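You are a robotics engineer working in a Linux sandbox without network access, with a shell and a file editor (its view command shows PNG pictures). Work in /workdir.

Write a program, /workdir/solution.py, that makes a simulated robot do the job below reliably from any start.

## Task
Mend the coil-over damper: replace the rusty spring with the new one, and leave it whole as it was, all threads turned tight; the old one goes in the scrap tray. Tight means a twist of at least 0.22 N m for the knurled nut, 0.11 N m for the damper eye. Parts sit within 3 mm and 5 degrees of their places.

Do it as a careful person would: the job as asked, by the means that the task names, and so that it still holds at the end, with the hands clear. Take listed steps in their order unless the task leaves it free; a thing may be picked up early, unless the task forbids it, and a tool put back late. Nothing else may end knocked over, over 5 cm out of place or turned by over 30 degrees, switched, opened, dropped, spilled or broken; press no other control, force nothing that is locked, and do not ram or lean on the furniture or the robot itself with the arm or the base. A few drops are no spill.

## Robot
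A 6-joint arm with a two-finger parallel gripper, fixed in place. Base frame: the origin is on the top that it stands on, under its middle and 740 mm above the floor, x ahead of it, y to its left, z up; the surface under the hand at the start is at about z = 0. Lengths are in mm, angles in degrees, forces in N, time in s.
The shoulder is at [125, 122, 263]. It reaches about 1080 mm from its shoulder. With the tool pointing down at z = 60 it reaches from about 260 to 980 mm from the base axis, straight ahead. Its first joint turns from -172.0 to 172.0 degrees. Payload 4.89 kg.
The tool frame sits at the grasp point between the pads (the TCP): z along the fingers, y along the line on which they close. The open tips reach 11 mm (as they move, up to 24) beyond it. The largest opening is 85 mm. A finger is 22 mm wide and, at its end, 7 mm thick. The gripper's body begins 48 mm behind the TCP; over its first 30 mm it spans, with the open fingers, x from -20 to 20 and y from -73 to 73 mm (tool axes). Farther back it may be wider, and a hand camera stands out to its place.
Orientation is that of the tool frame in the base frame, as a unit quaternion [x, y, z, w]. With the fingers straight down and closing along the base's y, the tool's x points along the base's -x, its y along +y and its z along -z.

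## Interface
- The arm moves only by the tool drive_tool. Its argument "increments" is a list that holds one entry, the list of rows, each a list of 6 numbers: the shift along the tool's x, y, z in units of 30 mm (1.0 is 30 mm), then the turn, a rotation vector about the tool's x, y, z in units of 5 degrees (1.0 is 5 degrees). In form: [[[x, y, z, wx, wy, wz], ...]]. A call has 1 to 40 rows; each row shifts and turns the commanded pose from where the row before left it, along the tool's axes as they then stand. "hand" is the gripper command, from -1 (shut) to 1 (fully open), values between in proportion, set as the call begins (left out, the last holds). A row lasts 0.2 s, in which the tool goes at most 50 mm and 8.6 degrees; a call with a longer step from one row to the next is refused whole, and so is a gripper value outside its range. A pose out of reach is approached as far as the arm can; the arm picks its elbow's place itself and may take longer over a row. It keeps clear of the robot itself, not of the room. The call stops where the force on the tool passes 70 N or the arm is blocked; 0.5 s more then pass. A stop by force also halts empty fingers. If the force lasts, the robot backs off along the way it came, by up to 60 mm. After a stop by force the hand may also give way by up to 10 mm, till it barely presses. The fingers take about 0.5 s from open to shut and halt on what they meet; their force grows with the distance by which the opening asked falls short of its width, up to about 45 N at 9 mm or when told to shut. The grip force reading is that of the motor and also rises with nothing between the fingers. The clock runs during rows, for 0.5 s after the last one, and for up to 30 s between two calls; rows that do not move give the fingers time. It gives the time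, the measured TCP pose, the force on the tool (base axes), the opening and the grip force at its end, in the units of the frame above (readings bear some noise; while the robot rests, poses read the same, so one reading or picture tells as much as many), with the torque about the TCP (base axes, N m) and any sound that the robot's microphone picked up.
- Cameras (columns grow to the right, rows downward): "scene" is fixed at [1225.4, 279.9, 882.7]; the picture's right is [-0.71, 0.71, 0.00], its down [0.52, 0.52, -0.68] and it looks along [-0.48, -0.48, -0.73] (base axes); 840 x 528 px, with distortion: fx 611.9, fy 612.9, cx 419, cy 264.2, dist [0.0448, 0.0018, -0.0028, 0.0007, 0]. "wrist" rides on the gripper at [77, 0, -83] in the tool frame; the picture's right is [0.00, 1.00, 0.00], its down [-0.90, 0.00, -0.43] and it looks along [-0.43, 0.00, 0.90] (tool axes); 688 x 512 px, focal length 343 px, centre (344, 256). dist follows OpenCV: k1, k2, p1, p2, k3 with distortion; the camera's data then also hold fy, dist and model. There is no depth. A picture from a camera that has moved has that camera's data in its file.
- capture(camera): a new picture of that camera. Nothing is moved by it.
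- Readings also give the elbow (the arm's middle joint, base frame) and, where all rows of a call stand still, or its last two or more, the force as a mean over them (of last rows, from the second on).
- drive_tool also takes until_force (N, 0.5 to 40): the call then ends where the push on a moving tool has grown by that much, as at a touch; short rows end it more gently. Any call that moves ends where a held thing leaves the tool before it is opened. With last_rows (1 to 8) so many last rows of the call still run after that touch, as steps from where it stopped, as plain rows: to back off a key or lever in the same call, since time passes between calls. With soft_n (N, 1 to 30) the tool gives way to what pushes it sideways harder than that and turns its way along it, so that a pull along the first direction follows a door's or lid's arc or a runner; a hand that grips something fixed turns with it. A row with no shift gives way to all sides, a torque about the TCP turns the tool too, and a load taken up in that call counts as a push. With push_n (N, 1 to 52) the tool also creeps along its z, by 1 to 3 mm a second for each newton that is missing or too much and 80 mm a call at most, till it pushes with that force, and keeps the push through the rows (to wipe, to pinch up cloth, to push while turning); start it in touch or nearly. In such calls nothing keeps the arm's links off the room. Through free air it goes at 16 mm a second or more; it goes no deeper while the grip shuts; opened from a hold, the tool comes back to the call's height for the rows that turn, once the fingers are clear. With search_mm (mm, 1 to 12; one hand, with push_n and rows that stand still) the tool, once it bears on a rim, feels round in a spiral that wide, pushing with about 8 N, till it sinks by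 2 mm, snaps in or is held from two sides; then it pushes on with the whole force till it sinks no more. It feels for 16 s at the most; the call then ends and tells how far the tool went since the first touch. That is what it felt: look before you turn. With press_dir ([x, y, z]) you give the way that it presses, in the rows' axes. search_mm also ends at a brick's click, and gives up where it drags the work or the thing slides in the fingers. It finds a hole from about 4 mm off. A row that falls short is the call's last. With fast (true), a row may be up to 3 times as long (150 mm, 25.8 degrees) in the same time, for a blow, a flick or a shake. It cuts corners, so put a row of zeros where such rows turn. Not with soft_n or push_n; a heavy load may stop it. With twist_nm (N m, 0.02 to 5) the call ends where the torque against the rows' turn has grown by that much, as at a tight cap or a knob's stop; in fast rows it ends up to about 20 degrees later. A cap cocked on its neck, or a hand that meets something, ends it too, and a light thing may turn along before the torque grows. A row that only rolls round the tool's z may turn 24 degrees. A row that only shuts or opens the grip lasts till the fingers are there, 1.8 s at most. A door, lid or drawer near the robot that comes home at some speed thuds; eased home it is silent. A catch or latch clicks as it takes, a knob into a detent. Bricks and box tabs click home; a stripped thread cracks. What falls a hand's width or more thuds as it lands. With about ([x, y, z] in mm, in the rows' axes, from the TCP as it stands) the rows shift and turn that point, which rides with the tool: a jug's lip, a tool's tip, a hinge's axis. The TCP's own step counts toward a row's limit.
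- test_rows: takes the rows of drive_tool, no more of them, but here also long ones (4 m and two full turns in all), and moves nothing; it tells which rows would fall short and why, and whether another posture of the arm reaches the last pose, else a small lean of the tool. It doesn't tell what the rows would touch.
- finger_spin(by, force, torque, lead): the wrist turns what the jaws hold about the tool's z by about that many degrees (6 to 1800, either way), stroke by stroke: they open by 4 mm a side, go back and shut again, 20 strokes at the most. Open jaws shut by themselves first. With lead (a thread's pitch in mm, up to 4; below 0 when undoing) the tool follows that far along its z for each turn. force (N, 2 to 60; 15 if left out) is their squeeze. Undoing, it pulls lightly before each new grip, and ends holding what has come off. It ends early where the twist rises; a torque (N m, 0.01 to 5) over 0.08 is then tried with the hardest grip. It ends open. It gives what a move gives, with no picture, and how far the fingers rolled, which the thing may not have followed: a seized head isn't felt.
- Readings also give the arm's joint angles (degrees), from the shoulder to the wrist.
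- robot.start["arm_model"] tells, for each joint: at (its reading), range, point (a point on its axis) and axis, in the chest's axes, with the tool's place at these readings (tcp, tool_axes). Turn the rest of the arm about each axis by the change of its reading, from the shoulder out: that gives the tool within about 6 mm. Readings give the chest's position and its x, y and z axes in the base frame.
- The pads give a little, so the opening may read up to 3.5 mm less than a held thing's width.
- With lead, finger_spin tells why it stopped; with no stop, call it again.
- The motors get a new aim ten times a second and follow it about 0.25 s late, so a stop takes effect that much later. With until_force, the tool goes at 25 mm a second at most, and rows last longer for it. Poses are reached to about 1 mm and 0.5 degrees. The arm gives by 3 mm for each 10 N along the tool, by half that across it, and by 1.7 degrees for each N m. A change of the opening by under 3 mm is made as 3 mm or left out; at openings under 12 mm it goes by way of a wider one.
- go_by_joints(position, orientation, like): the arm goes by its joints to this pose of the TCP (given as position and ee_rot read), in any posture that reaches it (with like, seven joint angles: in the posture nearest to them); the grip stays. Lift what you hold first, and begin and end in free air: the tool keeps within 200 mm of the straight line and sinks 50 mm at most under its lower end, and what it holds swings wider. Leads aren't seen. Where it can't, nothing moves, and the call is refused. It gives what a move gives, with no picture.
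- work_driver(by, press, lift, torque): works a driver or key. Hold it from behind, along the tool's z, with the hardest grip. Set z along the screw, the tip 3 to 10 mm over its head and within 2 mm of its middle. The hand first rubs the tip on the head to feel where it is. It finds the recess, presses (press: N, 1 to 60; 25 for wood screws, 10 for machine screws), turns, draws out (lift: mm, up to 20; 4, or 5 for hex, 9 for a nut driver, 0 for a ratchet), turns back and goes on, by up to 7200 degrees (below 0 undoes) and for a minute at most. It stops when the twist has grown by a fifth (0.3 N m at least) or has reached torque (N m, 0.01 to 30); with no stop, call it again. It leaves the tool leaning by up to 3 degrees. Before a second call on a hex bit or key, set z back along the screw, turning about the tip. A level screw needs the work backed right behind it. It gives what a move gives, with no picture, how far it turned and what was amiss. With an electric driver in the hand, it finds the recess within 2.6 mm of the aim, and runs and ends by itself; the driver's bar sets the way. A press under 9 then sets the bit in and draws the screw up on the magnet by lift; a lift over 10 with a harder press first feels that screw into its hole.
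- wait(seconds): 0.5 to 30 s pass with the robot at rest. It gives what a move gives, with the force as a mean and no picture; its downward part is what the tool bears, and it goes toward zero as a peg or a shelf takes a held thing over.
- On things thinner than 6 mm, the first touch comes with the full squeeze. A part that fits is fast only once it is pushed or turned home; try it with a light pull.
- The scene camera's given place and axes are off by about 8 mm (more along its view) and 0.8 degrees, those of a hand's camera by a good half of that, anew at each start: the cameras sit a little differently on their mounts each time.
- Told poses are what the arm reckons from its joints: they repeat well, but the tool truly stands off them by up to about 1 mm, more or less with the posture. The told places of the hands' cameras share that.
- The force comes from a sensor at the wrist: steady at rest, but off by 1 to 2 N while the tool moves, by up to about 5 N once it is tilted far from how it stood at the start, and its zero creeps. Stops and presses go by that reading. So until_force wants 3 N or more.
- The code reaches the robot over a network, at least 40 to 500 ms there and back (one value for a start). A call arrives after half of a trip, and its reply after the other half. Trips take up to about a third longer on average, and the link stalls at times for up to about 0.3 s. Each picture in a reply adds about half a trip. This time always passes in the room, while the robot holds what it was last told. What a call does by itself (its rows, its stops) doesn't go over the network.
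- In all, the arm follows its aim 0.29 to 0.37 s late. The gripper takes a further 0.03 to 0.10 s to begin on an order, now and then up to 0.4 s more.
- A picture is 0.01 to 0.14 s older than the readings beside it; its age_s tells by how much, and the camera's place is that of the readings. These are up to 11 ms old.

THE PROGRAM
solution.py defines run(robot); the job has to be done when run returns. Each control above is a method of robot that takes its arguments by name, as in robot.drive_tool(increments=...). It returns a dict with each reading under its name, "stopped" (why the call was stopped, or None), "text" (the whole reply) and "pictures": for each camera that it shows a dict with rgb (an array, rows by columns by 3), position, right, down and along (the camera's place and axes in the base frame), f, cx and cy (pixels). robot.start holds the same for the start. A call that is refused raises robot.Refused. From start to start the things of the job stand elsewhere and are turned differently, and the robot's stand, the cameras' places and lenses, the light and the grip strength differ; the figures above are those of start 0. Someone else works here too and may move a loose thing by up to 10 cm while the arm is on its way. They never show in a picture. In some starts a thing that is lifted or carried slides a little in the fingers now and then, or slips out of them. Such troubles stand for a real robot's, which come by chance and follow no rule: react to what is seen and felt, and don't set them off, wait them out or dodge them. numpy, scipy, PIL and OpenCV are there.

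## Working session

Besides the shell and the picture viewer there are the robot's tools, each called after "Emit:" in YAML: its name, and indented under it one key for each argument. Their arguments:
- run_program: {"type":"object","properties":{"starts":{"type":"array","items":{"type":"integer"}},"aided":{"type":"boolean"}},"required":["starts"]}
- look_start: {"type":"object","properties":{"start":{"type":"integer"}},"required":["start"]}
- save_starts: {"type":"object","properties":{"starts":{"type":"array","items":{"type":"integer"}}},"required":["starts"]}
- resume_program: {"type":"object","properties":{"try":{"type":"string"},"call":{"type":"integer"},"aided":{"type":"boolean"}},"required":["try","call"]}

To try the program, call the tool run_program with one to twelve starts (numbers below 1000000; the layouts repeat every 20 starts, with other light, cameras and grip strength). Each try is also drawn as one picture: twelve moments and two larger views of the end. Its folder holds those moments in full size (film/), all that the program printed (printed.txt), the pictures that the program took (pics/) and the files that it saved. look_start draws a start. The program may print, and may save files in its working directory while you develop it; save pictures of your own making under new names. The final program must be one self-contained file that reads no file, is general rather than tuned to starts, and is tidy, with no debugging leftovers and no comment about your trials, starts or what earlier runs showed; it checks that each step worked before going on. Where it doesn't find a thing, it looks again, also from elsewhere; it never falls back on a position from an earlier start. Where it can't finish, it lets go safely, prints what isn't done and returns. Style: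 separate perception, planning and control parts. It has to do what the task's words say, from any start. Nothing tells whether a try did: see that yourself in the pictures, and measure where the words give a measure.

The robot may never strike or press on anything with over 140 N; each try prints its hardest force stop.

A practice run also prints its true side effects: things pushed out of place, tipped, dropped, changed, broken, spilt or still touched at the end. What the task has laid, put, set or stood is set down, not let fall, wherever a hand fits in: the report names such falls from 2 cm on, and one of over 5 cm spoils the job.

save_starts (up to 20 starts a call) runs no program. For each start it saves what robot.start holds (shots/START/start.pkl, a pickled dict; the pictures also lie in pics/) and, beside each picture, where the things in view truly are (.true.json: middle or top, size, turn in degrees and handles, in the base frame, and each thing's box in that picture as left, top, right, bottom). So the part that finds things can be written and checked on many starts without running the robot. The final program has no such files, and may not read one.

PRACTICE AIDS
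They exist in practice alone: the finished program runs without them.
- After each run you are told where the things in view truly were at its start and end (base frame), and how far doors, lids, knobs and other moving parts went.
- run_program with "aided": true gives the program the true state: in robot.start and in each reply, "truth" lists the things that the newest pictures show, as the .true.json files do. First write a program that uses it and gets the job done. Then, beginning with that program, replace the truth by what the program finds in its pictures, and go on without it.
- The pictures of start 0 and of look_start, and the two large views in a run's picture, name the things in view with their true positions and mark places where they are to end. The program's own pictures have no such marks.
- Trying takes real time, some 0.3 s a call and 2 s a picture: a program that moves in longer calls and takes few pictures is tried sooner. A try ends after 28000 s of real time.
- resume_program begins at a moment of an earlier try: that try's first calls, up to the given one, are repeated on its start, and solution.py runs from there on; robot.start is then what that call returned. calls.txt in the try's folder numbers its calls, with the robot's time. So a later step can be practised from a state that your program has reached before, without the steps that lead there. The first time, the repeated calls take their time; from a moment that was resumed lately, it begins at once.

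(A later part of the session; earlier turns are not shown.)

```bash
cd /workdir && sed -n 330,700p dev/main.py
```

```text
        seen = (np.abs(self.project(points) - self.centre) < self.centre - 4).all(-1)
        for solid, pose in [*self.screens, *screens]:
            seen[seen] = ~solid.hides(pose, self.pose[:3, 3], points[seen])
        return seen


def contrast(view, solid, poses, screens):
    """For many poses at once: how much more of its colour lies just inside a body's outline than just
    outside it, summed over the part of the outline that is in view, and how large that part is."""
    ways = circle(24).astype(np.float32)
    corners = solid.corners[::1 + 2 * (len(solid.corners) // 72)]
    middles = poses[:, :3, :3] @ solid.middle + poses[:, :3, 3]
    centres = view.project(middles).astype(np.float32)
    pixels = view.project(corners @ poses[:, :3, :3].swapaxes(1, 2) + poses[:, None, :3, 3]).astype(np.float32)
    support = ((pixels - centres[:, None]) @ ways.T).max(1)
    radii = (support[:, None] / (ways @ ways.T).clip(1e-3)).min(2)
    rings = [centres[:, None] + (size * radii + extra)[..., None] * ways
             for size, extra in ((0.75, 0), (0.9, 0), (1.08, 1), (1.25, 2))]
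    deep, inside, outside, far = (sample(view.share(solid.colour), ring) for ring in rings)
    seen = sample(view.open, rings[1]) * sample(view.open, rings[2])
    rays = middles - view.pose[:3, 3]
    fronts = middles - solid.radius * rays / norm(rays, axis=1, keepdims=True)
    for screen, pose in screens:
        seen[screen.hides(pose, view.pose[:3, 3], fronts)] = 0
    return ((deep + inside - outside - far) / 2 * seen).mean(1), seen.mean(1)


def hunt(views, group, poses, screens=(), least=0.25, doubt=0.25):
    """Of many poses for a group of (solid, pose in the group), the one that suits the pictures best, or None.
    The greater the doubt, the more it counts against a pose that little of it is in view."""
    solid, offset = group[0]
    middles = poses[:, :3, :3] @ apply(offset, solid.middle) + poses[:, :3, 3]
    likely = np.zeros(len(poses), bool)
    for view in views:
        size = int(1.5 * solid.radius * view.focal[0] / np.median(norm(middles - view.pose[:3, 3], axis=1))) + 1
        blurred = cv2.blur(view.share(solid.colour) * view.open, (size, size))
        u, v = view.project(middles).clip(0, np.array(blurred.shape[::-1]) - 1).astype(int).T
        likely |= blurred[v, u] > 0.12
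    poses, best = poses[likely], None
    for batch in (poses[first:first + 4000] for first in range(0, len(poses), 4000)):
        total, seen = np.sum([contrast(view, solid, batch @ offset, screens)
                              for view in views for solid, offset in group], 0) / len(group)
        scores = total / (seen + doubt * len(views))
        if scores.max() > least:
            best, least = batch[scores.argmax()], scores.max()
    return best


def grid(centre, radius, step):
    """The points of a round grid on the bench."""
    line = np.arange(-radius, radius + 1.0, step)
    points = np.stack(np.meshgrid(line, line, [0]), -1).reshape(-1, 3)
    return points[norm(points, axis=1) <= radius] + (*centre[:2], 0)


def scatter(points, rests):
    """Each of these resting poses at each of the points."""
    poses = np.repeat(np.array(rests)[None], len(points), 0)
    poses[..., :3, 3] += points[:, None]
    return poses.reshape(-1, 4, 4)


def outline(view, solid, pose, screens):
    """Visible points of a body's outline: in its own frame, in the picture, and their outward normals."""
    points, normals, eye = [], [], view.pose[:3, 3]
    for piece in solid.pieces:
        pixels = view.project(apply(pose, piece))
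        ring = cv2.convexHull(pixels.astype(np.float32), returnPoints=False)[:, 0]
        lengths = norm(pixels[np.roll(ring, -1)] - pixels[ring], axis=1)
        ends = np.cumsum(lengths)
        steps = np.linspace(0, ends[-1], int(np.clip(ends[-1] / 3, 16, 160)), endpoint=False)
        side = np.searchsorted(ends, steps, 'right')
        first, second = ring[side], np.roll(ring, -1)[side]
        back = ((ends[side] - steps) / lengths[side])[:, None]
        found = piece[first] * back + piece[second] * (1 - back)
        normal = (pixels[second] - pixels[first])[:, ::-1] * (1, -1) / lengths[side, None]
        rays = apply(pose, found) + 0.8 * normal @ view.pose[:3, :2].T - eye
        keep = view.shows(eye + 0.985 * rays, screens) & ~solid.hides(pose, eye, eye + 2 * rays)
        points.append(found[keep])
        normals.append(normal[keep])
    points = np.vstack(points)
    return points, view.project(apply(pose, points)), np.vstack(normals)


def find_edges(view, colour, pixels, normals, reach):
    """Where the colour ends along each normal, within reach (pixels), and how clear that edge is (0 to 1)."""
    offsets = np.arange(-reach - 3, reach + 3.1, 0.5)
    lines = pixels[:, None] + offsets[:, None] * normals[:, None]
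    total, rgb = np.cumsum(sample(view.share(colour), lines), 1), sample(view.rgb, lines)
    drop = ((total[:, 4:-8] - total[:, :-12]) - (total[:, 11:-1] - total[:, 7:-5])).clip(0) / 4
    step = norm(rgb[:, 7:-5] - rgb[:, 5:-7], axis=-1)
    best = (drop * np.sqrt(step)).argmax(1)
    weights = (step * (np.abs(np.arange(step.shape[1]) - best[:, None]) <= 2)) ** 3 + 1e-9
    shifts = weights @ offsets[6:-6] / weights.sum(1)
    return pixels + shifts[:, None] * normals, drop[np.arange(len(best)), best]


def refine(views, model, spread, screens=(), reaches=(10, 6, 3, 2)):
    """Fit outlines to pictures. model(x) gives a list of (solid, pose) and the camera's mount (None keeps it);
    x starts at 0 and is expected within spread. Returns x and the share of outline that lies on clear edges."""
    spread = np.array(spread, float)
    x = np.zeros(len(spread))

    def misses(x):
        bodies, mount = model(x)
        return np.concatenate([
            ((view.project(apply(bodies[index][1], points), None if mount is None else view.told @ mount) - edges)
             * normals).sum(1) for view, index, points, normals, edges, _ in matches])

    for reach in reaches:
        bodies, mount = model(x)
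        matches = []
        for view, (index, (solid, pose)) in itertools.product(views, enumerate(bodies)):
            if mount is not None:
                view.pose = view.told @ mount
            points, pixels, normals = outline(view, solid, pose, [*screens, *bodies[:index], *bodies[index + 1:]])
            if len(points) > 5:
                matches.append((view, index, points, normals, *find_edges(view, solid.colour, pixels, normals, reach)))
        if not matches:
            return x, 0.0
        clear = np.concatenate([match[-1] for match in matches])
        for _ in range(3):
            miss = misses(x)
            slopes = np.array([(misses(x + 1e-3 * step) - miss) / 1e-3 for step in np.diag(spread)])
            weighted = slopes * 0.25 * clear ** 2 / (1 + (miss / (0.25 * reach)) ** 2)
            x = x - spread * np.linalg.solve(weighted @ slopes.T + np.eye(len(x)), weighted @ miss + x / spread)
    return x, float(np.mean((np.abs(misses(x)) < 1.5) & (clear > 0.25)))


def settle(views, solid, guess, screens=(), spread=(5, 5, 0, 0, 0, 10), reaches=(14, 10, 6, 3, 2)):
    """A body's fitted pose and how well it fits; spread is the freedom in shift and turn along the base's axes."""
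    def moved(x):
        return nudge(guess, apply(guess, solid.middle), x[:3], x[3:])

    x, quality = refine(views, lambda x: ([(solid, moved(x))], None), np.add(spread, 1e-3), screens, reaches)
    return moved(x), quality


def find_damper(views):
    """Roughly where the assembled damper stands, or None."""
    group = [(part.solid, rise(part.seat)) for part in (RETAINER, NUT, OLD_SPRING)]
    return hunt(views, group, scatter(grid((0, 0), 1050, 5), [np.eye(4)]), least=0.18)


def calibrate(views, damper):
    """From views all round the damper: its pose (x along the eye), the hand camera's true mount, and the fit."""
    def fit(yaw, reaches):
        def model(x):
            pose = frame(damper[:3, 3] + (x[0], x[1], 0), (0, 0, yaw + x[2]))
            return [(part.solid, pose @ rise(part.seat)) for part in (RETAINER, EYE)], frame(x[3:6], x[6:])

        x, quality = refine(views, model, (5, 5, 20, 4, 4, 6, 0.5, 0.5, 0.5), reaches=reaches)
        bodies, mount = model(x)
        return bodies[0][1] @ rise(-RETAINER.seat), mount, quality

    best = max((fit(yaw, (30, 20, 12, 8, 5, 3, 2, 2)) for yaw in range(0, 180, 30)), key=lambda result: result[2])
    for view in views:
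        view.pose = view.told @ best[1]
    return best


def fit_leaflet(views, guess, screens):
    return settle(views, LEAFLET_OUTLINE, guess, screens, (20, 20, 0, 0, 0, 5), (25, 25, 16, 10, 6, 3))


def find_leaflet(overview, views, near, screens):
    group = [(Solid(LEAFLET_FACE, colour='white'), np.eye(4)), (LEAFLET_OUTLINE, np.eye(4))]
    poses = scatter(grid(near, 520, 20), [spin(yaw) for yaw in range(0, 360, 8)])
    guess = hunt([overview, *views], group, poses, least=0.12, doubt=1)
    if guess is not None:
        pose, quality = fit_leaflet(views, guess, screens)
        if quality > 0.3:
            return pose


def find_tray(views, near, radius, screens):
    guess = hunt(views, [(TRAY_OUTLINE, np.eye(4))], scatter(grid(near, radius, 12), UPRIGHT[:12]))
    if guess is not None:
        pose, quality = settle(views, TRAY_OUTLINE, guess, screens, (10, 10, 0, 0, 0, 8), (25, 16, 10, 6, 3))
        if quality > 0.3:
            return pose


def find_body(views, solid, choices, screens):
    """The best fit to a body among several sets of poses: (pose, quality), or (None, 0)."""
    guesses = [hunt(views, [(solid, np.eye(4))], poses, screens) for poses in choices if len(poses)]
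    fits = [settle(views, solid, guess, screens) for guess in guesses if guess is not None]
    return max(fits, key=lambda fit: fit[1], default=(None, 0))


def loosen(views, solid, fit, screens, freedom):
    """A fit freed in height and tilt, as of a thing that leans on another, if that is clearly better."""
    free = settle(views, solid, fit[0], screens, (5, 5, freedom / 2, *[freedom] * 3), (20, 14, 10, 6, 4, 3, 2))
    return free if free[1] > fit[1] + 0.15 else fit


def measure_hold(view, part, tool, hold):
    """The pose of a held part in the tool frame. It may have slid and swung between the pads, and if it has
    slid far, to the very fingertips, it may hang askew as well."""
    def slid(start, x):
        return nudge(start, (0, 0, 12), x[:3], (x[4], x[3], 0))

    def fit(start, askew):
        x, quality = refine([view], lambda x: ([(part.solid, tool @ slid(start, x))], None), (4, 0.3, 4, 3, askew),
                            reaches=(24, 14, 8, 5, 3, 2))
        return slid(start, x), quality

    near, quality = fit(hold, 0.05)
    if quality > 0.33:
        return near
    slides = itertools.product(range(-16, 17, 4), [0], range(-8, 29, 4), range(-24, 25, 6), (-6, 0, 6))
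    guess = hunt([view], [(part.solid, np.eye(4))], np.array([tool @ slid(hold, x) for x in slides]))
    far, far_quality = (hold, 0) if guess is None else fit(inv(tool) @ guess, 4)
    return far if far_quality > max(0.3, quality + 0.15) else hold


def bare_bench(views, centre, screens):
    """Points of a grid on the bench, and how far the bare top reaches round each."""
    line = np.arange(-450, 451, 10)
    points = box(line, line, [0]) + (*centre[:2], 0)
    seen = np.array([view.shows(points, screens) for view in views])
    shares = np.array([sample(view.share('bench'), view.project(points)[None])[0] for view in views])
    bare = ((shares * seen).sum(0) > 0.5 * seen.sum(0)).reshape(len(line), -1).astype(np.uint8)
    bare = cv2.morphologyEx(bare, cv2.MORPH_CLOSE, np.ones((2, 2), np.uint8))
    return points, 10 * cv2.distanceTransform(np.pad(bare, 1), cv2.DIST_L2, 5)[1:-1, 1:-1].ravel()


# ======================================================================================================
# Planning
# ======================================================================================================

ANY_SWING = range(-135, 136, 15)    # angles between the tool and the axis of a gripped part


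class World:
    """What is known of the bench. Things are kept as name or Part: (solid, pose)."""

    def __init__(self):
        self.things = {}
        self.bench = None

    def put(self, part, pose):
        self.things[part] = part.solid, pose

    def pose(self, key):
        return self.things[key][1] if key in self.things else None

    def bodies(self, *left_out):
        return [body for key, body in self.things.items() if key not in left_out]

    def room(self, points, *left_out):
        """How far each point is from the nearest thing."""
        return np.min([solid.distance(pose, points) for solid, pose in self.bodies(*left_out)], 0)

    def bare(self, point):
        """How far the bare bench reaches round a point."""
        points, bare = self.bench
        return bare[norm(points[:, :2] - point[:2], axis=1).argmin()]

    def places(self, part, centre, radius, step):
        """Sets of poses that a part may have come to round a point, upright ones first, and on the rod."""
        points = grid(centre, radius, step)
        for key, size, height in (('tray', (85, 70), TRAY_FLOOR), ('damper', (50, 40), FOOT_TOP)):
            points[(np.abs(apply(inv(self.pose(key)), points)[:, :2]) < size).all(1), 2] = height
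        points = points[self.room(points + (0, 0, 8), part) > 3]
        on_rod = [self.pose('damper') @ rise(height) @ rest
                  for height in np.arange(part.seat, ROD_TOP + 1, 2) for rest in part.rests[0]]
        return [scatter(points, rests) for rests in part.rests] + [np.array(on_rod)]

    def on_rod(self, pose):
        return norm(pose[:2, 3] - self.pose('damper')[:2, 3]) < 10 and pose[2, 3] > 40 and tilt(pose) < 25

    def damper_keys(self):
        return ['damper'] + [key for key, (_, pose) in self.things.items() if self.on_rod(pose)]

    def in_tray(self, part, pose):
        middle = apply(inv(self.pose('tray')) @ pose, part.solid.middle)
        return (np.abs(middle[:2]) < (65, 50)).all() and part.solid.heights(pose)[0] < 15

    def tray_goals(self, part):
        """Poses for a part in the tray, upright ones and those near its middle first."""
        tray = self.pose('tray')
        return [tray @ frame(spot) @ rest for rests in (UPRIGHT, part.lying)
                for spot in box((0, -25, 25), [0], [TRAY_FLOOR]) for rest in rests]

    def bench_goals(self, part, rests, reach, near=None):
        """Poses for a part on the bare bench, with this much room round them, near a pose or else the damper."""
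        near = self.pose('damper') if near is None else near
        points, bare = self.bench
        room = self.room(points + (0, 0, 10), part)
        cost = (norm(points[:, :2] - near[:2, 3], axis=1) + 0.5 * np.abs(norm(points, axis=1) - 650)
                + 5 * (reach - np.minimum(room, bare + 25)).clip(0) + 1e6 * (np.minimum(room, bare) < 50))
        spots = []
        while len(spots) < 4 and cost.min() < 1e6:
            spots.append(points[cost.argmin()])
            cost[norm(points - spots[-1], axis=1) < 70] = 1e6
        if not spots:
            raise Setback('there is no free place on the bench')
        return [frame(spot) @ rest for spot in spots for rest in rests]

    def block(self, point):
        points, bare = self.bench
        bare[norm(points[:, :2] - point[:2], axis=1) < 80] = 0


class Kinematics:
    """The arm's build, to tell whether tool poses are in reach and where the links then are."""

    def __init__(self, start):
        model = start['arm_model']
        points, across = np.array(model['point']), np.array(model['axis'][1])
        self.shoulder = points[0] + start['chest position']
        self.upper_arm, self.forearm = (norm(np.cross(points[b] - points[a], across)) for a, b in ((1, 3), (3, 4)))
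        self.side, self.wrist_side = (points[5] - points[0]) @ across, (points[5] - points[4]) @ across
        along = np.array(model['tool_axes'][2])
        self.length = (model['tcp'] - points[5]) @ along
        self.neck = norm(model['tcp'] - self.length * along - points[5])

    def wrists(self, tools):
        """For many tool poses: the three corners of the wrist, and whether the arm gets there."""
        along = tools[:, :3, 2]
        centre = tools[:, :3, 3] - self.length * along
        x, y, _ = (centre - self.shoulder).T
        swing = np.arctan2(y, x) - np.arcsin(np.minimum(1, self.side / np.hypot(x, y)))
        across = np.stack([-np.sin(swing), np.cos(swing), 0 * swing], 1)
        neck = np.cross(across, along)
        neck /= norm(neck, axis=1, keepdims=True)
        corner = centre + self.neck * neck
        span = norm(corner - self.side * across - self.shoulder, axis=1)
        rolled = (neck * tools[:, :3, 0]).sum(1) < math.cos(math.radians(169))
        reached = (span < self.upper_arm + self.forearm - 12) & (np.hypot(x, y) > 270) & ~rolled
        return corner - self.wrist_side * across, corner, centre, reached

    def links(self, tool):
        """Points along the forearm and wrist with the tool at this pose, or None if it is out of reach."""
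        *corners, reached = (values[0] for values in self.wrists(tool[None]))
        if not reached:
            return None
        line = corners[0] - self.shoulder
        span = norm(line)
        ahead = min((span ** 2 + self.upper_arm ** 2 - self.forearm ** 2) / (2 * span), self.upper_arm)
        up = np.cross(line, np.cross((0, 0, 1), line))
        elbow = self.shoulder + ahead * line / span + math.sqrt(self.upper_arm ** 2 - ahead ** 2) * up / norm(up)
        chain = np.array([elbow, *corners, apply(tool, (0, 0, -150))])
        return np.linspace(chain[:-1], chain[1:], 8).reshape(-1, 3)


@dataclass
class Plan:
    tool: np.ndarray    # where the tool grips
    gap: float          # its opening on the way there
    width: float        # its opening on the part
    hold: np.ndarray    # the part's pose in the tool frame


class Planner:
    """Chooses grasps and ways that keep the hand, its load and the arm clear of the known things."""

    def __init__(self, world, kinematics):
        self.world, self.kinematics = world, kinematics
        self.balked = []

    def clearance(self, tool, gap, load=None, left_out=()):
        """Least distance to the known things, and least height over the bench; both negative out of reach."""
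        links = self.kinematics.links(tool)
        if links is None:
            return -1, -1
        points = [apply(tool, HAND.skin), apply(tool, fingers(round(gap)).skin)]
        if load:
            points += [apply(rise(-sag) @ tool @ load[1], load[0].solid.skin) for sag in (0, SAG)]
        points = np.vstack([*points, links])
```

```bash
cd /workdir && sed -n 700,1090p dev/main.py
```

```text
        points = np.vstack([*points, links])
        thickness = np.r_[np.zeros(len(points) - len(links)), np.full(len(links), LINK_RADIUS + 0.0)]
        gaps = [(solid.distance(pose, points) - thickness).min() for solid, pose in self.world.bodies(*left_out)]
        return min(gaps, default=999), (points[:, 2] - 1.2 * thickness).min()

    def ladder(self, tool):
        """Tool poses from this one upward, drawn in toward the base where the arm's reach ends."""
        rungs, inward = [tool], -tool[:2, 3] / norm(tool[:2, 3])
        while len(rungs) < 2 or rungs[-1][2, 3] < 415:
            tries = np.array([frame((*(way * inward), 25)) @ rungs[-1] for way in range(0, 41, 5)])
            reached = self.kinematics.wrists(tries)[-1]
            if not reached.any():
                break
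            rungs.append(tries[reached.argmax()])
        return rungs

    def route(self, start, goal, gap, load):
        """Tool poses that lead up, across and down to the goal, no higher than need be, or None."""
        def clear(tool):
            room, height = self.clearance(tool, gap, load)
            return room > 10 and height > 20

        def climbs(end):
            rungs = self.ladder(end)
            free = [clear(rung) for rung in rungs] + [False]
            first = int(np.argmax(free))
            return [rungs[:last + 1] for last in range(first, free.index(False, first))]

        pairs = itertools.product(climbs(start), climbs(goal))
        for up, down in sorted(pairs, key=lambda pair: len(pair[0]) + len(pair[1])):
            across = glide(up[-1], down[-1], 20)
            if all(clear(across[index]) for index in np.argsort(np.arange(len(across)) * 0.618 % 1)):
                return up[1:] + glide(up[-1], down[-1]) + down[-2::-1]
        return None

    def vantages(self, point):
        """Tool poses from which the hand camera has a clear sight of a point, near and upright ones first."""
        leans = [(size, heading(point) + side) for size in (25, 45) for side in (0, 40, -40)]
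        options = itertools.product((110, 170, 240, 320), [(0, 0), *leans], (0, 90), (0, 70, -70, 140, -140))
        for height, (size, way), short, turn in sorted(options, key=lambda option: option[0] + 4 * option[1][0]):
            tool = posture(point, easy_yaw(point) + turn, size * spin(way)[:2, 0]) @ frame((short, 0, -height))
            camera = apply(tool, CAMERA)
            aside = point + 0.1 * (camera - point) + box((-12, 12), (-12, 12), [0])
            if (short < 0.5 * height and min(self.clearance(tool, 85)) > 20
                    and not any(solid.hides(pose, camera, aside).any() for solid, pose in self.world.bodies())):
                yield tool

    def vantage_pair(self, point):
        """Two vantages with lines of sight well apart, or as many as there are."""
        def sight(tool):
            return apply(tool, CAMERA) - point

        def merit(tool):
            return norm(np.cross(sight(tool), sight(tools[0]))) / norm(sight(tool)) ** 2

        tools = list(itertools.islice(self.vantages(point), 10))
        return [max(tools[1:], key=merit), tools[0]] if len(tools) > 1 else tools

    def strain(self, part, pose, tool, gap):
        """How awkward it is to have the tool at a part in this pose; infinite where it can't be."""
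        left_out = [part] + (self.world.damper_keys() if self.world.on_rod(pose) else [])
        room, height = self.clearance(tool, gap, left_out=left_out)
        above = min(self.clearance(rise(lift) @ tool, gap, left_out=left_out)[0] for lift in (25, 55, 85))
        if min(room, above) < 3 or height < 1.2:
            return math.inf
        return 2 * max(0, 22 - room) + 40 * sum(norm(other[:3, 3] - tool[:3, 3]) < 15
                                                and abs(other[:3, 1] @ tool[:3, 1]) > 0.9 for other in self.balked)

    def grasps(self, part, pose, swings):
        """Ways to grip a part with the closing line about level: (tool, width, the part's pose, cost)."""
        ends = [pose] + [pose @ nudge(np.eye(4), part.solid.middle, 0, (180, 0, 0))] * part.reversible
        floor = part.solid.heights(pose)[0]
        for end, turn, swing, station in itertools.product(ends, range(0, 360, 15 if part.round else 90),
                                                           swings, part.stations):
            grasp, width = part.grasp(turn, swing, station)
            tool = end @ grasp
            usual = station == part.stations[0]
            if tilt(tool) > 119 and abs(tool[2, 1]) < 0.25 and (usual or abs(swing) > 25):
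                tool = rise(max(0, floor + 1.8 - fingers(width).heights(tool)[0])) @ tool
                yield tool, width, end @ spin(turn - 90) if part.round else end, 15 * (not usual)

    def effort(self, tools):
        """For many tool poses: how far they are from hanging straight down; infinite where they can't be had."""
        wrists = tools[:, :2, 3] - 240 * tools[:, :2, 2]
        yaws = np.degrees(np.arctan2(-tools[:, 0, 1], tools[:, 1, 1]) - np.arctan2(wrists[:, 1], wrists[:, 0]))
        leans = np.degrees(np.arccos(np.clip(-tools[:, 2, 2], -1, 1)))
        barred = (leans > 66) | (np.abs(tools[:, 2, 1]) > 0.3) | ~self.kinematics.wrists(tools)[-1]
        return np.where(barred, np.inf, 0.08 * np.abs(wrap(yaws + 11)) + leans + leans ** 2 / 200)

    def destination(self, part, hold, width, goals):
        """The easiest of these poses for a held part (earlier ones are preferred) and its cost, or None."""
        tools = np.array(goals) @ inv(hold)
        costs = self.effort(tools) + np.linspace(0, 10, len(goals))
        best, least = None, math.inf
        for index in np.argsort(costs)[:40]:
            if costs[index] >= least:
                break
            cost = costs[index] + self.strain(part, goals[index], tools[index], min(85, width + 16))
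            if cost < least:
                best, least = goals[index], cost
        return best, least

    def transfer(self, part, goals, swings, current):
        """The easiest Plan that takes a part from where it is to one of the goals, or None.

        With no swing allowed, as for threads, the tool stays on the part's axis and grips across its y."""
        options = []
        for tool, width, pose, cost in self.grasps(part, self.world.pose(part), swings):
            if any(swings) or width == part.widths[0]:
                cost += self.effort(tool[None])[0] + 0.04 * norm(turn_of(tool @ inv(current)))
                options.append((cost + self.effort(np.array(goals) @ inv(pose) @ tool).min(), cost, tool, width, pose))
        best, least = None, math.inf
        for bound, cost, tool, width, pose in sorted(options, key=lambda option: option[0]):
            if bound >= least:
                break
            strain, gap = min((self.strain(part, pose, tool, gap) + narrow, gap)
                              for gap, narrow in ((min(85, width + 26), 0), (width + 11, 25)))
            if bound + strain < least:
                total = cost + strain + self.destination(part, inv(tool) @ pose, width, goals)[1]
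                if total < least:
                    best, least = Plan(tool, gap, width, inv(tool) @ pose), total
        return best

    def drag(self, part):
        """A tool pose with the shut fingertips on a part, and a shift that draws it into the open; or None."""
        def room(shift):
            return self.world.room(skin + shift, part).min()

        def cost(shift):
            end = middle + shift
            return 0.7 * max(800, norm(end[:2])) - min(60, room(shift)) - min(80, self.world.bare(end))

        pose = self.world.pose(part)
        skin, middle = apply(pose, part.solid.skin), apply(pose, part.solid.middle)
        shifts = [shift for shift in np.pad(50 * circle(16), ((0, 0), (0, 1)))
                  if min(room(share * shift) for share in (0.2, 0.5, 1)) > min(room(0), 3) - 1]
        top = (*middle[:2], skin[:, 2].max())
        tools = np.array([posture(top, yaw, lean) @ rise(-tip_reach(0)) for yaw in range(0, 360, 30)
                          for lean in np.vstack([(0, 0), *(size * circle(8) for size in (15, 30, 45, 60))])])
        tools = [tool for tool in tools[np.argsort(self.effort(tools))] if self.strain(part, pose, tool, 0) < math.inf]
        for shift, tool in itertools.product(sorted(shifts, key=cost)[:5], tools):
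            if all(self.strain(part, pose, frame(share * shift) @ tool, 0) < math.inf for share in (0.3, 0.6, 1)):
                return tool, shift
        return None


# ======================================================================================================
# Control
# ======================================================================================================

class Arm:
    """Drives the robot by poses. It keeps track of the commanded pose, since the rows are steps from that."""

    STILL = [0.0] * 6
    WRIST_RANGE = 162

    def __init__(self, robot):
        self.robot, self.state = robot, robot.start
        self.aim, self.readings = self.pose, 1
        self.width = None   # opening on what is held

    @property
    def pose(self):
        return frame(self.state['position'], Rotation.from_quat(self.state['ee_rot']).as_rotvec(degrees=True))

    @property
    def gap(self):
        return float(np.clip(self.state['finger_gap'], 0, 85))

    @property
    def lift_force(self):
        return self.state.get('mean force', self.state['wrist_force'])[2]

    @property
    def twist(self):
        return self.state['ft_torque'][2]

    def yaw_limits(self):
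        middle = angles(self.pose)[0] + self.state['joint angles'][-1]
        return middle - self.WRIST_RANGE, middle + self.WRIST_RANGE

    def send(self, rows, **options):
        """Run rows; False if they were cut short."""
        for first in range(0, len(rows), 40):
            batch = np.round(rows[first:first + 40], 5)
            self.state = self.robot.drive_tool(increments=[batch.tolist()], **options)
            done = not self.state['stopped'] and 'out of reach' not in self.state['text']
            if done and 'push_n' not in options:
                for row in batch:
                    self.aim = self.aim @ frame(row[:3] * 30, row[3:] * 5)
            else:
                self.aim, self.readings = self.pose, 1
            if self.width and self.gap < self.width - 6:
                self.width = None
                raise Setback('the part slipped out of the fingers')
            if not done:
                return False
        return True

    def follow(self, poses, still=0, **options):
        steps = [inv(before) @ after for before, after in zip([self.aim, *poses], poses)]
        rows = [[*(step[:3, 3] / 30), *(turn_of(step) / 5)] for step in steps]
        return self.send(rows + [self.STILL] * still, **options)

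    def fly(self, poses, **options):
        """Follow poses through free air, where the measured pose also tells about the commanded one."""
        if not self.follow(poses, still=1, **options):
            raise Setback('the arm was stopped on its way')
        self.readings += 1
        gain, error = max(0.15, 1 / self.readings), inv(self.aim) @ self.pose
        self.aim = self.aim @ frame(gain * error[:3, 3], gain * turn_of(error))

    def feel(self, goal, step=3, force=4):
        """Go slowly toward a pose; True if something was touched on the way."""
        return not self.follow(glide(self.aim, goal, step), still=1, until_force=force)

    def lift(self, height, step=10, still=0):
        return self.follow(glide(self.aim, rise(height) @ self.aim, step), still)

    def press(self, force, depth):
        """Sink in small steps, by this depth at most, till the tool bears down with this force."""
        for _ in range(int(2 * depth)):
            self.lift(-0.5, still=3)
            if self.lift_force > force:
                break

    def roll(self, angle, step=23, still=0, **options):
        """Turn about the tool's own axis, anticlockwise as seen from above."""
        count = max(1, math.ceil(abs(angle) / step))
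        return self.send([[0, 0, 0, 0, 0, -angle / count / 5]] * count + [self.STILL] * still, **options)

    def search(self, radius, force):
        self.send([self.STILL] * 5, push_n=force, search_mm=radius,
                  press_dir=(-self.aim[2, :3]).round(3).tolist())

    def open(self, gap):
        self.width = None
        self.send([self.STILL] * 3, hand=min(1.0, gap / 42.5 - 1))

    def grip(self, width):
        self.send([self.STILL] * 4, hand=-1.0)
        if abs(self.gap - width) > 4:
            raise Setback('the fingers did not close on the part')
        self.width = self.gap

    def wait(self, seconds):
        self.state = self.robot.wait(seconds=seconds)


class Mechanic:
    """The job itself: looks, has the planner choose, moves the arm and checks what came of it."""

    def __init__(self, robot):
        self.robot, self.arm, self.world = robot, Arm(robot), World()
        self.planner = Planner(self.world, Kinematics(robot.start))
        self.mount = np.eye(4)
        self.load = None        # (part, its pose in the tool frame)
        self.last_seen = {}     # where parts were that have to be looked for

    # ---- moving and looking

    def travel(self, goal):
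        path = self.planner.route(self.arm.aim, goal, self.arm.gap, self.load)
        if path is None:
            raise Setback('there is no clear way')
        self.arm.fly(path)

    def look(self, hide_load=True):
        tool = self.arm.pose
        screens = [(fingers(round(self.arm.gap)), tool)]
        if hide_load and self.load:
            screens.append((self.load[0].solid, tool @ self.load[1]))
        return View(self.robot.capture(camera='wrist')['pictures']['wrist'], screens, self.mount)

    def look_from(self, tool):
        self.travel(tool)
        return self.look()

    def spot_damper(self, overview):
        """A first idea of the damper's place, from the fixed camera's view or else by looking round."""
        guess = find_damper([overview])
        here = self.arm.aim[:3, 3].clip((-np.inf, -np.inf, 430))
        for turn in (0, -50, 50, -100, 100):
            if guess is None:
                guess = find_damper([self.look_from(posture(here, easy_yaw(here) + turn))])
        if guess is None:
            raise Setback('the damper is not to be seen')
        return guess[:3, 3]

    def survey(self):
        """Find the things on the bench and calibrate the hand camera on the damper."""
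        world = self.world
        world.things.clear()
        self.mount = np.eye(4)
        overview = View(self.robot.capture(camera='scene')['pictures']['scene'])
        guess = self.spot_damper(overview)
        facing, views = frame(guess, (0, 0, heading(guess))), []
        damper = leaflet = tray = None
        for offset in ((-170, 0), (-40, 100), (-70, -70), (-260, 120), (-260, -100)):
            views.append(self.look_from(posture(apply(facing, (*offset, 430)), heading(guess))))
            damper = find_damper(views) if len(views) > 1 else None
            if damper is not None:
                screens = [(part.solid, damper @ rise(part.seat)) for part in (EYE, RETAINER, OLD_SPRING)]
                leaflet = find_leaflet(overview, views, damper[:3, 3], screens)
                tray = find_tray(views, damper[:3, 3], 600, screens)
                if leaflet is not None and tray is not None:
                    break
        if damper is None or tray is None:
            raise Setback('the damper and the scrap tray are not both to be seen')
        if leaflet is not None:
            world.things['leaflet'] = LEAFLET, leaflet
        middle = easy_yaw(damper[:3, 3])
        near = [self.look_from(posture((*damper[:2, 3], 320), middle + turn)) for turn in (-45, 135)]
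        damper, self.mount, quality = calibrate(near, damper)
        if quality > 0.5:
            near += [self.look_from(posture((*damper[:2, 3], 215), middle + turn)) for turn in (135, 45, -45, -135)]
            damper, self.mount, quality = calibrate(near, damper)
        if quality < 0.5:
            raise Setback('the damper does not look as expected')
        for view in views:
            view.pose = view.told @ self.mount
        views += near[:2]
        world.things['damper'] = DAMPER, damper
        for part in (OLD_SPRING, RETAINER, NUT, EYE):
            world.put(part, damper @ rise(part.seat))
        world.things['tray'] = TRAY, settle(views, TRAY_OUTLINE, tray, world.bodies())[0]
        self.track_leaflet(views)
        around = [scatter(grid(damper[:3, 3], 600, 5), [np.eye(4)])]
        for key, solid in ((NEW_SPRING, NEW_SPRING.solid), ('spacer', SPACER)):
            pose, quality = find_body(views, solid, around, world.bodies())
            if quality > 0.5:
                world.things[key] = solid, pose
        world.bench = bare_bench(views, damper[:3, 3], world.bodies())
        self.last_seen[NEW_SPRING] = damper[:3, 3]
        self.locate(NEW_SPRING)

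    def locate(self, part):
        """Make sure that a part's pose is known, looking for it from more and more places."""
        if part in self.world.things:
            return
        centre, tried = self.last_seen[part], []
        ring = [(0, 0, 0), (0, 0, 130), (0, 0, -130)] + [(*(200 * way), 0) for way in circle(6)]
        for x, y, turn in ring:
            point = centre + (x, y, 0)
            point = point * min(1, 820 / norm(point[:2]))
            tool = posture((*point[:2], 330), easy_yaw(point) + turn)
            if min(self.planner.clearance(tool, 85)) < 15:
                continue
            view = self.look_from(tool)
            self.track_tray([view])
            self.track_leaflet([view])
            poses = np.vstack(self.world.places(part, centre, 450, max(5, part.solid.radius / 5)))
            for _ in range(2):
                for other in tried:
                    poses = poses[norm(poses[:, :2, 3] - other, axis=1) > 50]
                guess = hunt([view], [(part.solid, np.eye(4))], poses, self.world.bodies())
                if guess is None:
                    break
                if self.inspect(part, apply(guess, part.solid.middle)):
                    return
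                tried.append(guess[:2, 3])
            tried = tried[-2:]
        raise Setback(f'the {part.name} is not to be seen')

    def inspect(self, part, point):
        """Look closely at a point from two sides and note the part's pose if it is there."""
        world = self.world
        views = [self.look_from(tool) for tool in self.planner.vantage_pair(point)]
        fit = find_body(views, part.solid, world.places(part, point, 70, 3), world.bodies())
        if fit[0] is None:
            return False
        pose, quality = loosen(views, part.solid, fit, world.bodies(), 15)
        if quality > part.likeness and (world.on_rod(pose) or world.room(apply(pose, [part.solid.middle])) > 2):
            world.put(part, pose)
        return part in world.things

    def recheck(self, part):
        """Look at a part from where the hand is and update its pose; returns how far off that was."""
        world, solid = self.world, part.solid
        known, view, screens = world.pose(part), [self.look()], world.bodies(part)
        fit = settle(view, solid, known, screens)
        if fit[1] < part.likeness + 0.1:
            fit = loosen(view, solid, fit, screens, 4)
        if fit[1] < part.likeness + 0.1 and not world.on_rod(known):
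            found = find_body(view, solid, world.places(part, known[:3, 3], 140, 3)[:1], screens)
            fit = max(fit, found, key=lambda fit: fit[1])
        pose, quality = fit
        if quality < part.likeness:
            self.lose(part)
            raise Setback(f'the {part.name} is not where it was')
        change = inv(known) @ pose
```

```bash
cd /workdir && sed -n 1090,1480p dev/main.py; cat dev/hooks.py
```

```text
        change = inv(known) @ pose
        if part.round and tilt(change) < 30:
            pose = pose @ spin(-heading(change[:, 0]))
        world.put(part, pose)
        return norm(apply(pose, solid.corners) - apply(known, solid.corners), axis=1).max()

    def lose(self, part):
        self.last_seen[part] = apply(self.world.things.pop(part)[1], part.solid.middle)

    def track_tray(self, views):
        """Note where the tray is now; True if it has been moved."""
        known = self.world.pose('tray')
        pose = find_tray(views, known[:3, 3], 140, self.world.bodies('tray'))
        if pose is None or norm(pose[:2, 3] - known[:2, 3]) < 10:
            return False
        self.world.things['tray'] = TRAY, pose
        return True

    def track_leaflet(self, views):
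        if 'leaflet' in self.world.things:
            pose, quality = fit_leaflet(views, self.world.pose('leaflet'), self.world.bodies('leaflet'))
            if quality > 0.7:
                self.world.things['leaflet'] = LEAFLET, pose

    def check_hold(self):
        """See how the held part sits in the fingers."""
        part, before = self.load
        hold = measure_hold(self.look(hide_load=False), part, self.arm.pose, before)
        slide = apply(hold, part.solid.middle) - apply(before, part.solid.middle)
        if norm(slide) > 12:
            self.load = part, frame(slide) @ before
            raise Setback(f'the {part.name} has slid too far in the fingers')
        self.load = part, hold

    # ---- taking and setting down

    def approach(self, part, goals, swings):
        """Hover over a part, ready for a grasp that suits one of the goals; returns the Plan."""
        arm, world, steady = self.arm, self.world, False
        for _ in range(6):
            plan = self.planner.transfer(part, goals, swings, arm.aim)
            if plan is None:
                raise Setback(f'the {part.name} cannot be gripped where it is')
            if steady and norm(plan.tool[:2, 3] - arm.aim[:2, 3]) < 6 and norm(turn_of(plan.tool @ inv(arm.aim))) < 12:
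                return plan
            lift = part.solid.heights(world.pose(part))[1] + 16 - fingers(round(plan.gap)).heights(plan.tool)[0]
            if abs(arm.gap - plan.gap) > 3:
                arm.open(plan.gap)
            self.travel(rise(lift) @ plan.tool)
            steady = part.thread and world.on_rod(world.pose(part)) or self.recheck(part) < 6
        raise Setback(f'the {part.name} does not keep still')

    def take(self, part, goals, swings):
        """Grip a part so that it can go to one of the goals, and lift it clear."""
        arm, world = self.arm, self.world
        plan = self.approach(part, goals, swings)
        on_rod = world.on_rod(world.pose(part))
        arm.fly(glide(arm.aim, rise(arm.aim[2, 3] - plan.tool[2, 3]) @ plan.tool))
        if arm.feel(plan.tool):
            self.planner.balked.append(plan.tool)
            self.lose(part)
            raise Setback(f'the fingers met something on the way to the {part.name}')
        if on_rod and part.thread:
            plan.hold = self.unscrew(part)
        elif self.recheck(part) > 5:
            raise Setback(f'the {part.name} has moved')
        else:
            arm.grip(plan.width)
        del world.things[part]
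        self.load = part, plan.hold
        if not arm.lift(ROD_TOP + 15 - self.foot() if on_rod else 25, step=8):
            raise Setback(f'the {part.name} is caught')
        self.check_hold()

    def choose(self, goals):
        """The easiest of these poses for the held part."""
        goal = self.planner.destination(*self.load, self.arm.gap, goals)[0]
        if goal is None:
            raise Setback(f'the {self.load[0].name} cannot be brought there as it is held')
        return goal

    def carry(self, goal, lift):
        """Bring the held part to hang this far over a pose, allowing for how it sits in the fingers."""
        self.travel(rise(lift + SAG) @ goal @ inv(self.load[1]))
        for _ in range(2):
            self.check_hold()
            self.arm.fly(glide(self.arm.aim, rise(lift) @ goal @ inv(self.load[1]), 8))

    def foot(self):
        part, hold = self.load
        return part.solid.heights(self.arm.pose @ hold)[0]

    def lower(self, floor, slack):
        """Lower the held part till it touches; True if that was about at the floor's height."""
        arm = self.arm
        touched = self.foot() - floor > 8 and arm.feel(rise(floor + 6 - self.foot()) @ arm.aim)
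        touched = touched or arm.feel(rise(floor - slack - 3 - self.foot()) @ arm.aim, step=1.2, force=3)
        return touched and abs(self.foot() - floor) < slack

    def release(self):
        """Open the fingers and rise clear of the part."""
        arm, (part, hold) = self.arm, self.load
        pose, self.load = arm.pose @ hold, None
        self.world.put(part, pose)
        arm.open(min(85, arm.gap + 16))
        top = max(part.solid.heights(pose)[1], ROD_TOP * self.world.on_rod(pose))
        arm.lift(top + 16 - fingers(round(arm.gap)).heights(arm.aim)[0])

    def leave(self, goal):
        """Let go of a part that has touched down at about this pose, and see that it has stayed."""
        part = self.load[0]
        self.release()
        shift = apply(self.world.pose(part), part.solid.middle) - apply(goal, part.solid.middle)
        self.world.put(part, frame((*shift[:2], 0)) @ goal)
        self.recheck(part)

    def set_down(self, goals):
        goal = self.choose(goals)
        self.carry(goal, 16)
        if not self.lower(0, 8):
            self.world.block(goal[:3, 3])
            raise Setback('something is in the way on the bench')
        self.leave(goal)

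    def put_aside(self):
        """Set the held part down as it hangs, by feel alone, on the nearest free bench."""
        arm, world, (part, hold) = self.arm, self.world, self.load
        if world.on_rod(arm.pose @ hold):
            arm.lift(max(0, ROD_TOP + 15 - self.foot()))
        if self.foot() > SAG:
            hanging = part.resting(frame(turn=turn_of(arm.pose @ hold)))
            goal = self.choose(world.bench_goals(part, [turn @ hanging for turn in UPRIGHT], 90, arm.pose @ hold))
            self.travel(rise(16 + SAG) @ goal @ inv(hold))
        if not self.lower(0, SAG):
            world.block(apply(arm.pose @ hold, part.solid.middle))
            raise Setback('something is in the way on the bench')
        self.release()
        self.lose(part)

    def rearrange(self, part):
        """Bring a part that lies badly to open bench: upright if that can be done, else on its side."""
        for rests, room in ((UPRIGHT, 130), (part.lying, 150)):
            goals = self.world.bench_goals(part, rests, room)
            if self.planner.transfer(part, goals, ANY_SWING, self.arm.aim):
                self.take(part, goals, ANY_SWING)
                return self.set_down(goals)
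        self.draw_out(part)

    def draw_out(self, part):
        """Draw a part that is hemmed in into the open, with the fingertips resting on it."""
        arm, way = self.arm, self.planner.drag(part)
        if way is None or self.world.on_rod(self.world.pose(part)):
            self.lose(part)
            raise Stuck(f'the {part.name} cannot be gripped where it is')
        tool, shift = way
        arm.open(3)
        self.travel(rise(25) @ tool)
        if arm.feel(rise(-4) @ tool, step=1.5):
            arm.lift(-1)
            arm.feel(frame(shift) @ arm.aim, force=12)
        self.world.put(part, frame(shift / 2) @ self.world.pose(part))
        arm.follow(self.planner.ladder(arm.aim)[1:3])
        arm.open(85)
        self.lose(part)

    def fetch(self, part, goals, swings):
        """Take a part for one of the goals, first rearranging it as often as that needs."""
        for _ in range(5):
            self.locate(part)
            if self.planner.transfer(part, goals, swings, self.arm.aim):
                return self.take(part, goals, swings)
            self.rearrange(part)
        raise Stuck(f'the {part.name} cannot be gripped as it has to be')

    # ---- threads

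    def stroke_start(self, part, yaw, way):
        """The tool's yaw at which a part with this yaw is gripped for the longest stroke this way (+1, -1)."""
        end = self.arm.yaw_limits()[way < 0]
        return end if part.round else end + way * (way * (yaw - end) % 180)

    def regrip(self, part, foot, yaw, way):
        """Let go of a part on its thread, wind the wrist back and grip it again, square on the rod."""
        arm = self.arm
        grasp, width = part.grasp()
        arm.open(max(part.widths) + 14)
        start = self.stroke_start(part, yaw, way)
        arm.roll(start - angles(arm.aim)[0])
        arm.fly(glide(arm.aim, frame((*self.world.pose('damper')[:2, 3], foot), (0, 0, start)) @ grasp, 5))
        arm.grip(width)
        return inv(grasp)

    def is_fast(self, extra=0.0):
        """Try with a light pull whether the held part is on its thread; it stays raised if it is not."""
        arm = self.arm
        height = arm.aim[2, 3] + extra
        arm.lift(extra + 2.5, still=3)
        if arm.pose[2, 3] - height > 1.5 and arm.lift_force > -3.5:
            return False
        arm.lift(-2.5)
        return True

    def unscrew(self, part):
        """Undo a part stroke by stroke till it is free; returns its pose in the tool frame."""
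        arm, thread, pose = self.arm, part.thread, self.world.pose(part)
        foot, yaw = pose[2, 3], heading(pose[:, 0])
        for _ in range(int(2 * thread.turns) + 6):
            hold = self.regrip(part, foot, yaw, 1)
            angle = arm.yaw_limits()[1] - angles(arm.aim)[0]
            if not arm.roll(angle):
                raise Setback(f'the {part.name} does not turn')
            lead = thread.pitch * angle / 360
            foot, yaw = min(foot + lead, max(foot, part.seat + thread.pitch * thread.turns)), angles(arm.aim)[0]
            self.world.put(part, frame((*pose[:2, 3], foot), (0, 0, yaw)))
            if not self.is_fast(lead):
                return hold
        raise Setback(f'the {part.name} does not come off')

    def start_thread(self, part):
        """Turn the held part, which rests on its thread, about the rod till it is fast; returns the angle."""
        arm, axis = self.arm, frame(self.world.pose('damper')[:3, 3])
        angle = angles(arm.aim)[0] - arm.yaw_limits()[0]
        arm.press(2.5, 4)
        turns = np.linspace(0, angle, math.ceil(angle / 8) + 1)[1:]
        arm.follow([axis @ rise(-part.thread.pitch * turn / 360) @ spin(-turn) @ inv(axis) @ arm.aim for turn in turns],
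                   twist_nm=part.thread.torque)
        arm.lift(0.8)
        if not self.is_fast():
            raise Setback(f'the thread of the {part.name} did not take')
        return angle

    def screw_home(self, part, left):
        """Turn a part that is on its thread, with about this angle left, till it is tight."""
        arm, thread = self.arm, part.thread
        for _ in range(int(2 * thread.turns) + 6):
            hold = self.regrip(part, part.seat + thread.pitch * max(0, left) / 360, angles(arm.aim)[0], -1)
            self.load = part, hold
            start, end = angles(arm.aim)[0], arm.yaw_limits()[0]
            quick = np.clip(left - 55, 0, start - end)
            arm.lift(-thread.pitch * np.clip(left, 0, start - end) / 360)
            guard = {'twist_nm': thread.torque / 2}
            if not (arm.roll(-quick, **guard) and arm.roll(end - angles(arm.aim)[0], 5, **guard)):
                while arm.twist < thread.torque and angles(arm.aim)[0] > end + 2:
                    arm.roll(-1.2, still=1)
                if arm.twist >= thread.torque:
                    return left - (start - angles(arm.aim)[0])
            left -= start - angles(arm.aim)[0]
        raise Setback(f'the {part.name} does not get tight')

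    # ---- the steps of the job

    def remove(self, part):
        """Take a part off the damper and park it on the bench."""
        self.locate(part)
        if self.world.on_rod(self.world.pose(part)):
            goals = self.world.bench_goals(part, UPRIGHT, 110)
            self.fetch(part, goals, [0])
            self.set_down(goals)

    def scrap(self, part):
        """Set a part down in the scrap tray."""
        world = self.world
        self.locate(part)
        try:
            self.fetch(part, world.tray_goals(part), ANY_SWING)
        except Stuck:
            self.locate(part)
            if not world.in_tray(part, world.pose(part)):
                raise
            return print(f'The {part.name} has fallen into the tray and is left as it lies.')
        for _ in range(4):
            goal = self.choose(world.tray_goals(part))
            self.carry(goal, TRAY_RIM + 12)
            if not self.track_tray([self.look()]):
                if self.lower(TRAY_FLOOR, 8):
                    break
                self.arm.lift(TRAY_RIM + 16 - self.foot())
        else:
            raise Setback(f'the {part.name} does not go into the tray')
        self.leave(goal)
        self.track_tray([self.look()])
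        if not world.in_tray(part, world.pose(part)):
            raise Setback(f'the {part.name} is not in the tray')

    def fit(self, part):
        """Put a part on the damper, and turn it tight if it has a thread."""
        arm, world, damper, thread = self.arm, self.world, self.world.pose('damper'), part.thread
        floor = part.seat + (thread.pitch * thread.turns if thread else 0)
        lift = ROD_TOP + 10 - floor
        goals = [damper @ rise(floor) @ turn for turn in (UPRIGHT if part.round else (spin(0), spin(180)))]
        self.fetch(part, goals, (0, -15, 15, -30, 30) if part is NEW_SPRING else [0])
        goal = self.choose(goals)
        if thread:
            self.travel(rise(lift + SAG) @ goal @ inv(self.load[1]))
            turn = self.stroke_start(part, heading(damper[:, 0]) - thread.slack, -1) - angles(arm.aim)[0]
            goal = goal @ spin(turn if part.round else 180 * round(turn / 180) - thread.slack)
        for _ in range(3):
            self.carry(goal, lift)
            if self.lower(floor, 2.8):
                break
            arm.search(3, 8)
            if self.foot() < floor + 2.8 or self.lower(floor, 2.8):
                break
            arm.lift(ROD_TOP + 10 - self.foot())
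        else:
            raise Setback(f'the {part.name} does not go onto the damper')
        if thread:
            self.screw_home(part, 360 * thread.turns - self.start_thread(part))
        self.release()
        pose, quality = settle([self.look()], part.solid, world.pose(part), world.bodies(part), (1, 1, 3, 0, 0, 5))
        world.put(part, pose)
        if quality < 0.3 or abs(pose[2, 3] - part.seat) > 3.5 or norm(pose[:2, 3] - damper[:2, 3]) > 3:
            self.lose(part)
            raise Setback(f'the {part.name} does not sit as it should')

    def fit_in_line(self, part):
        """Fit a part, and afresh if its thread has brought it home pointing another way than it did before."""
        for _ in range(3):
            self.fit(part)
            error = wrap(heading((inv(self.world.pose('damper')) @ self.world.pose(part))[:, 0]), 180)
            if abs(error) < 4:
                return
        print(f'The {part.name} is tight, but points {abs(error):.0f} degrees off its former direction.')

    def recover(self):
        """After a setback: leave the hand empty and in free air, without letting anything fall."""
        arm = self.arm
        if self.load and arm.width:
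            part, hold = self.load
            if part.thread and self.world.on_rod(arm.pose @ hold) and self.foot() < ROD_TOP and self.is_fast():
                return self.release()
            return self.put_aside()
        if self.load:
            self.last_seen[self.load[0]] = arm.pose[:3, 3]
            self.world.things.pop(self.load[0], None)
            self.load = None
            arm.wait(4)
        arm.open(min(85, arm.gap + 12))
        arm.follow(self.planner.ladder(arm.aim)[1:5])
        arm.open(85)

    def let_go(self):
        """As a last resort, lower the held part onto whatever is under it."""
        if self.load and self.arm.width:
            self.arm.feel(rise(-self.foot() - 10) @ self.arm.aim)
            self.release()

    def withdraw(self):
        point = self.arm.aim[:3, 3] * min(1, 620 / norm(self.arm.aim[:2, 3]))
        self.travel(posture((*point[:2], 400), easy_yaw(point)))

    def persist(self, step, *arguments):
        """Do a step, trying again after setbacks; returns None, or what went wrong last."""
        trouble = None
        for _ in range(8):
            try:
                if trouble:
                    self.recover()
                step(*arguments)
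                return None
            except (Setback, self.robot.Refused) as error:
                trouble = str(error)
                print(f'Setback: {trouble}.')
        return trouble


def run(robot):
    mechanic = Mechanic(robot)
    steps = [('find the damper, the new spring and the tray', mechanic.survey)]
    steps += [(f'take off the {part.name}', mechanic.remove, part) for part in (EYE, NUT, RETAINER)]
    steps += [('put the rusty spring in the scrap tray', mechanic.scrap, OLD_SPRING)]
    steps += [(f'fit the {part.name}', mechanic.fit, part) for part in (NEW_SPRING, RETAINER, NUT)]
    steps += [('fit the damper eye', mechanic.fit_in_line, EYE)]
    for index, (_, *step) in enumerate(steps):
        trouble = mechanic.persist(*step)
        if trouble:
            if mechanic.persist(mechanic.recover):
                mechanic.let_go()
            print(f'Stopped: {trouble}. Not done: ' + '; '.join(name for name, *_ in steps[index:]) + '.')
            break
    else:
        print('The damper is mended and the rusty spring is in the scrap tray.')
    mechanic.persist(mechanic.withdraw)


# ---- development hooks (never part of the final program)
import pickle as _pk, time as _tm, traceback as _tb
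DROP = {}      # e.g. {('new spring', 1): (fraction of the travel, )}
class _Proxy:
    def __init__(s, robot):
        s.r = robot; s.Refused = robot.Refused; s.start = robot.start; s.n = 0; s.truth = {}; s.last = robot.start; s.pics = 0
    def note(s, r):
        s.n += 1
        for t in r.get('truth') or []:
            if 'centre' in t: s.truth[t['name']] = t
        if 'position' in r: s.last = r
        return r
    def drive_tool(s, **k):
        r = s.note(s.r.drive_tool(**k)); rows = k['increments'][0]
        o = {a: b for a, b in k.items() if a != 'increments'}
        ex = [x[:160] for x in r['text'].split('\n') if not x.startswith(('time_s','position','ee_rot','wrist_force','ft_torque','finger_gap','grasp_force','joint','elbow','chest','truth','mean force'))]
        tool = frame(r['position'], Rotation.from_quat(r['ee_rot']).as_rotvec(degrees=True)); y, l = angles(tool)
        _log(f"      #{s.n} t={r['time_s']} rows={len(rows)} {o} p={r['position']} yaw={y:.1f} lean={np.round(l,1).tolist()} F={r.get('mean force', r['wrist_force'])} T={r['ft_torque'][2]} gap={r['finger_gap']} {ex if r['stopped'] or 'search_mm' in o or 'reach' in r['text'] else ''}")
        return r
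    def capture(s, **k):
        r = s.note(s.r.capture(**k)); s.pics += 1
        _pk.dump({'pic': r['pictures'][k['camera']], 'state': {a: b for a, b in s.last.items() if a not in ('pictures', 'truth')}, 'truth': r.get('truth'), 'mount': _M[0].mount, 'things': {getattr(a, 'name', a): b[1] for a, b in _M[0].world.things.items()}, 'load': _M[0].load and (_M[0].load[0].name, _M[0].load[1])}, open(f'v{s.pics:03d}.pkl', 'wb'))
        _log(f"      #{s.n} picture v{s.pics:03d}"); return r
    def wait(s, **k): return s.note(s.r.wait(**k))
_LOG = []; _M = []
def _log(x):
    if not _LOG: _LOG.append(open('log.txt', 'w'))
    _LOG[0].write(x + '\n'); _LOG[0].flush()
def _fmt(x):
    if isinstance(x, Part): return x.name
    if isinstance(x, Plan): return f'Plan(tool={_fmt(x.tool)} gap={x.gap})'
    if isinstance(x, np.ndarray) and x.shape == (4, 4):
        if tilt(x) > 115: y, l = angles(x); return f'<{np.round(x[:3,3],1).tolist()} yaw {y:.0f} lean {np.round(l).tolist()}>'
        return f'<{np.round(x[:3,3],1).tolist()} head {heading(x[:,0]):.1f} tilt {tilt(x):.1f}>'
    if isinstance(x, tuple): return '(' + ', '.join(map(_fmt, x)) + ')'
    if isinstance(x, (float, np.floating)): return f'{x:.2f}'
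    if isinstance(x, np.ndarray): return str(np.round(x, 1).tolist())[:80]
    return type(x).__name__ if isinstance(x, (list, Solid, View)) or callable(x) else str(x)[:80]
def _truth(part):
    m = _M[0]; t = m.robot.truth.get(part.name)
    pose = m.arm.pose @ m.load[1] if m.load and m.load[0] is part else m.world.pose(part)
    if t is None or pose is None: return ''
    return f" TRUE {t['centre']} yaw {t['yaw']} tilt {t.get('tilt')} err {np.round(apply(pose, part.solid.middle) - t['centre'], 1).tolist()}"
def _wrap(owner, name):
    f = owner[name] if isinstance(owner, dict) else getattr(owner, name)
    def g(*a, **k):
        t0 = _tm.process_time(); args = a if isinstance(owner, dict) else a[1:]
        top = name in ('survey', 'remove', 'scrap', 'fit', 'recover', 'rearrange', 'unscrew', 'inspect', 'draw_out')
        if top: _log(f"== {name} {_fmt(args)} at call {_M[0].robot.n}")
        try: r = f(*a, **k)
        except Setback as e: _log(f'  !! {name}: {e}'); raise
        part = next((x for x in args if isinstance(x, Part)), _M[0].load[0] if _M[0].load else None)
        _log(f"  {name}({part.name if part else ''}) -> {_fmt(r)} [{_tm.process_time()-t0:.1f}s]" + (_truth(part) if part and owner is Mechanic else '') + (f' foot {_M[0].foot():.1f}' if name == 'lower' else ''))
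        return r
    if isinstance(owner, dict): owner[name] = g
    else: setattr(owner, name, g)
for _n in 'survey remove scrap fit recover rearrange unscrew inspect recheck carry lower start_thread screw_home track_tray draw_out take check_hold put_aside choose'.split(): _wrap(Mechanic, _n)
_wrap(Planner, 'transfer'); _wrap(Planner, 'drag')
for _n in 'find_damper calibrate find_leaflet find_tray find_body measure_hold settle'.split(): _wrap(globals(), _n)
_init = Mechanic.__init__
def _init2(s, robot): _M.append(s); _init(s, robot)
Mechanic.__init__ = _init2
_run = run
def run(robot):
    try: _run(_Proxy(robot))
    except Exception: _log(_tb.format_exc()); print(_tb.format_exc()[-900:])
```

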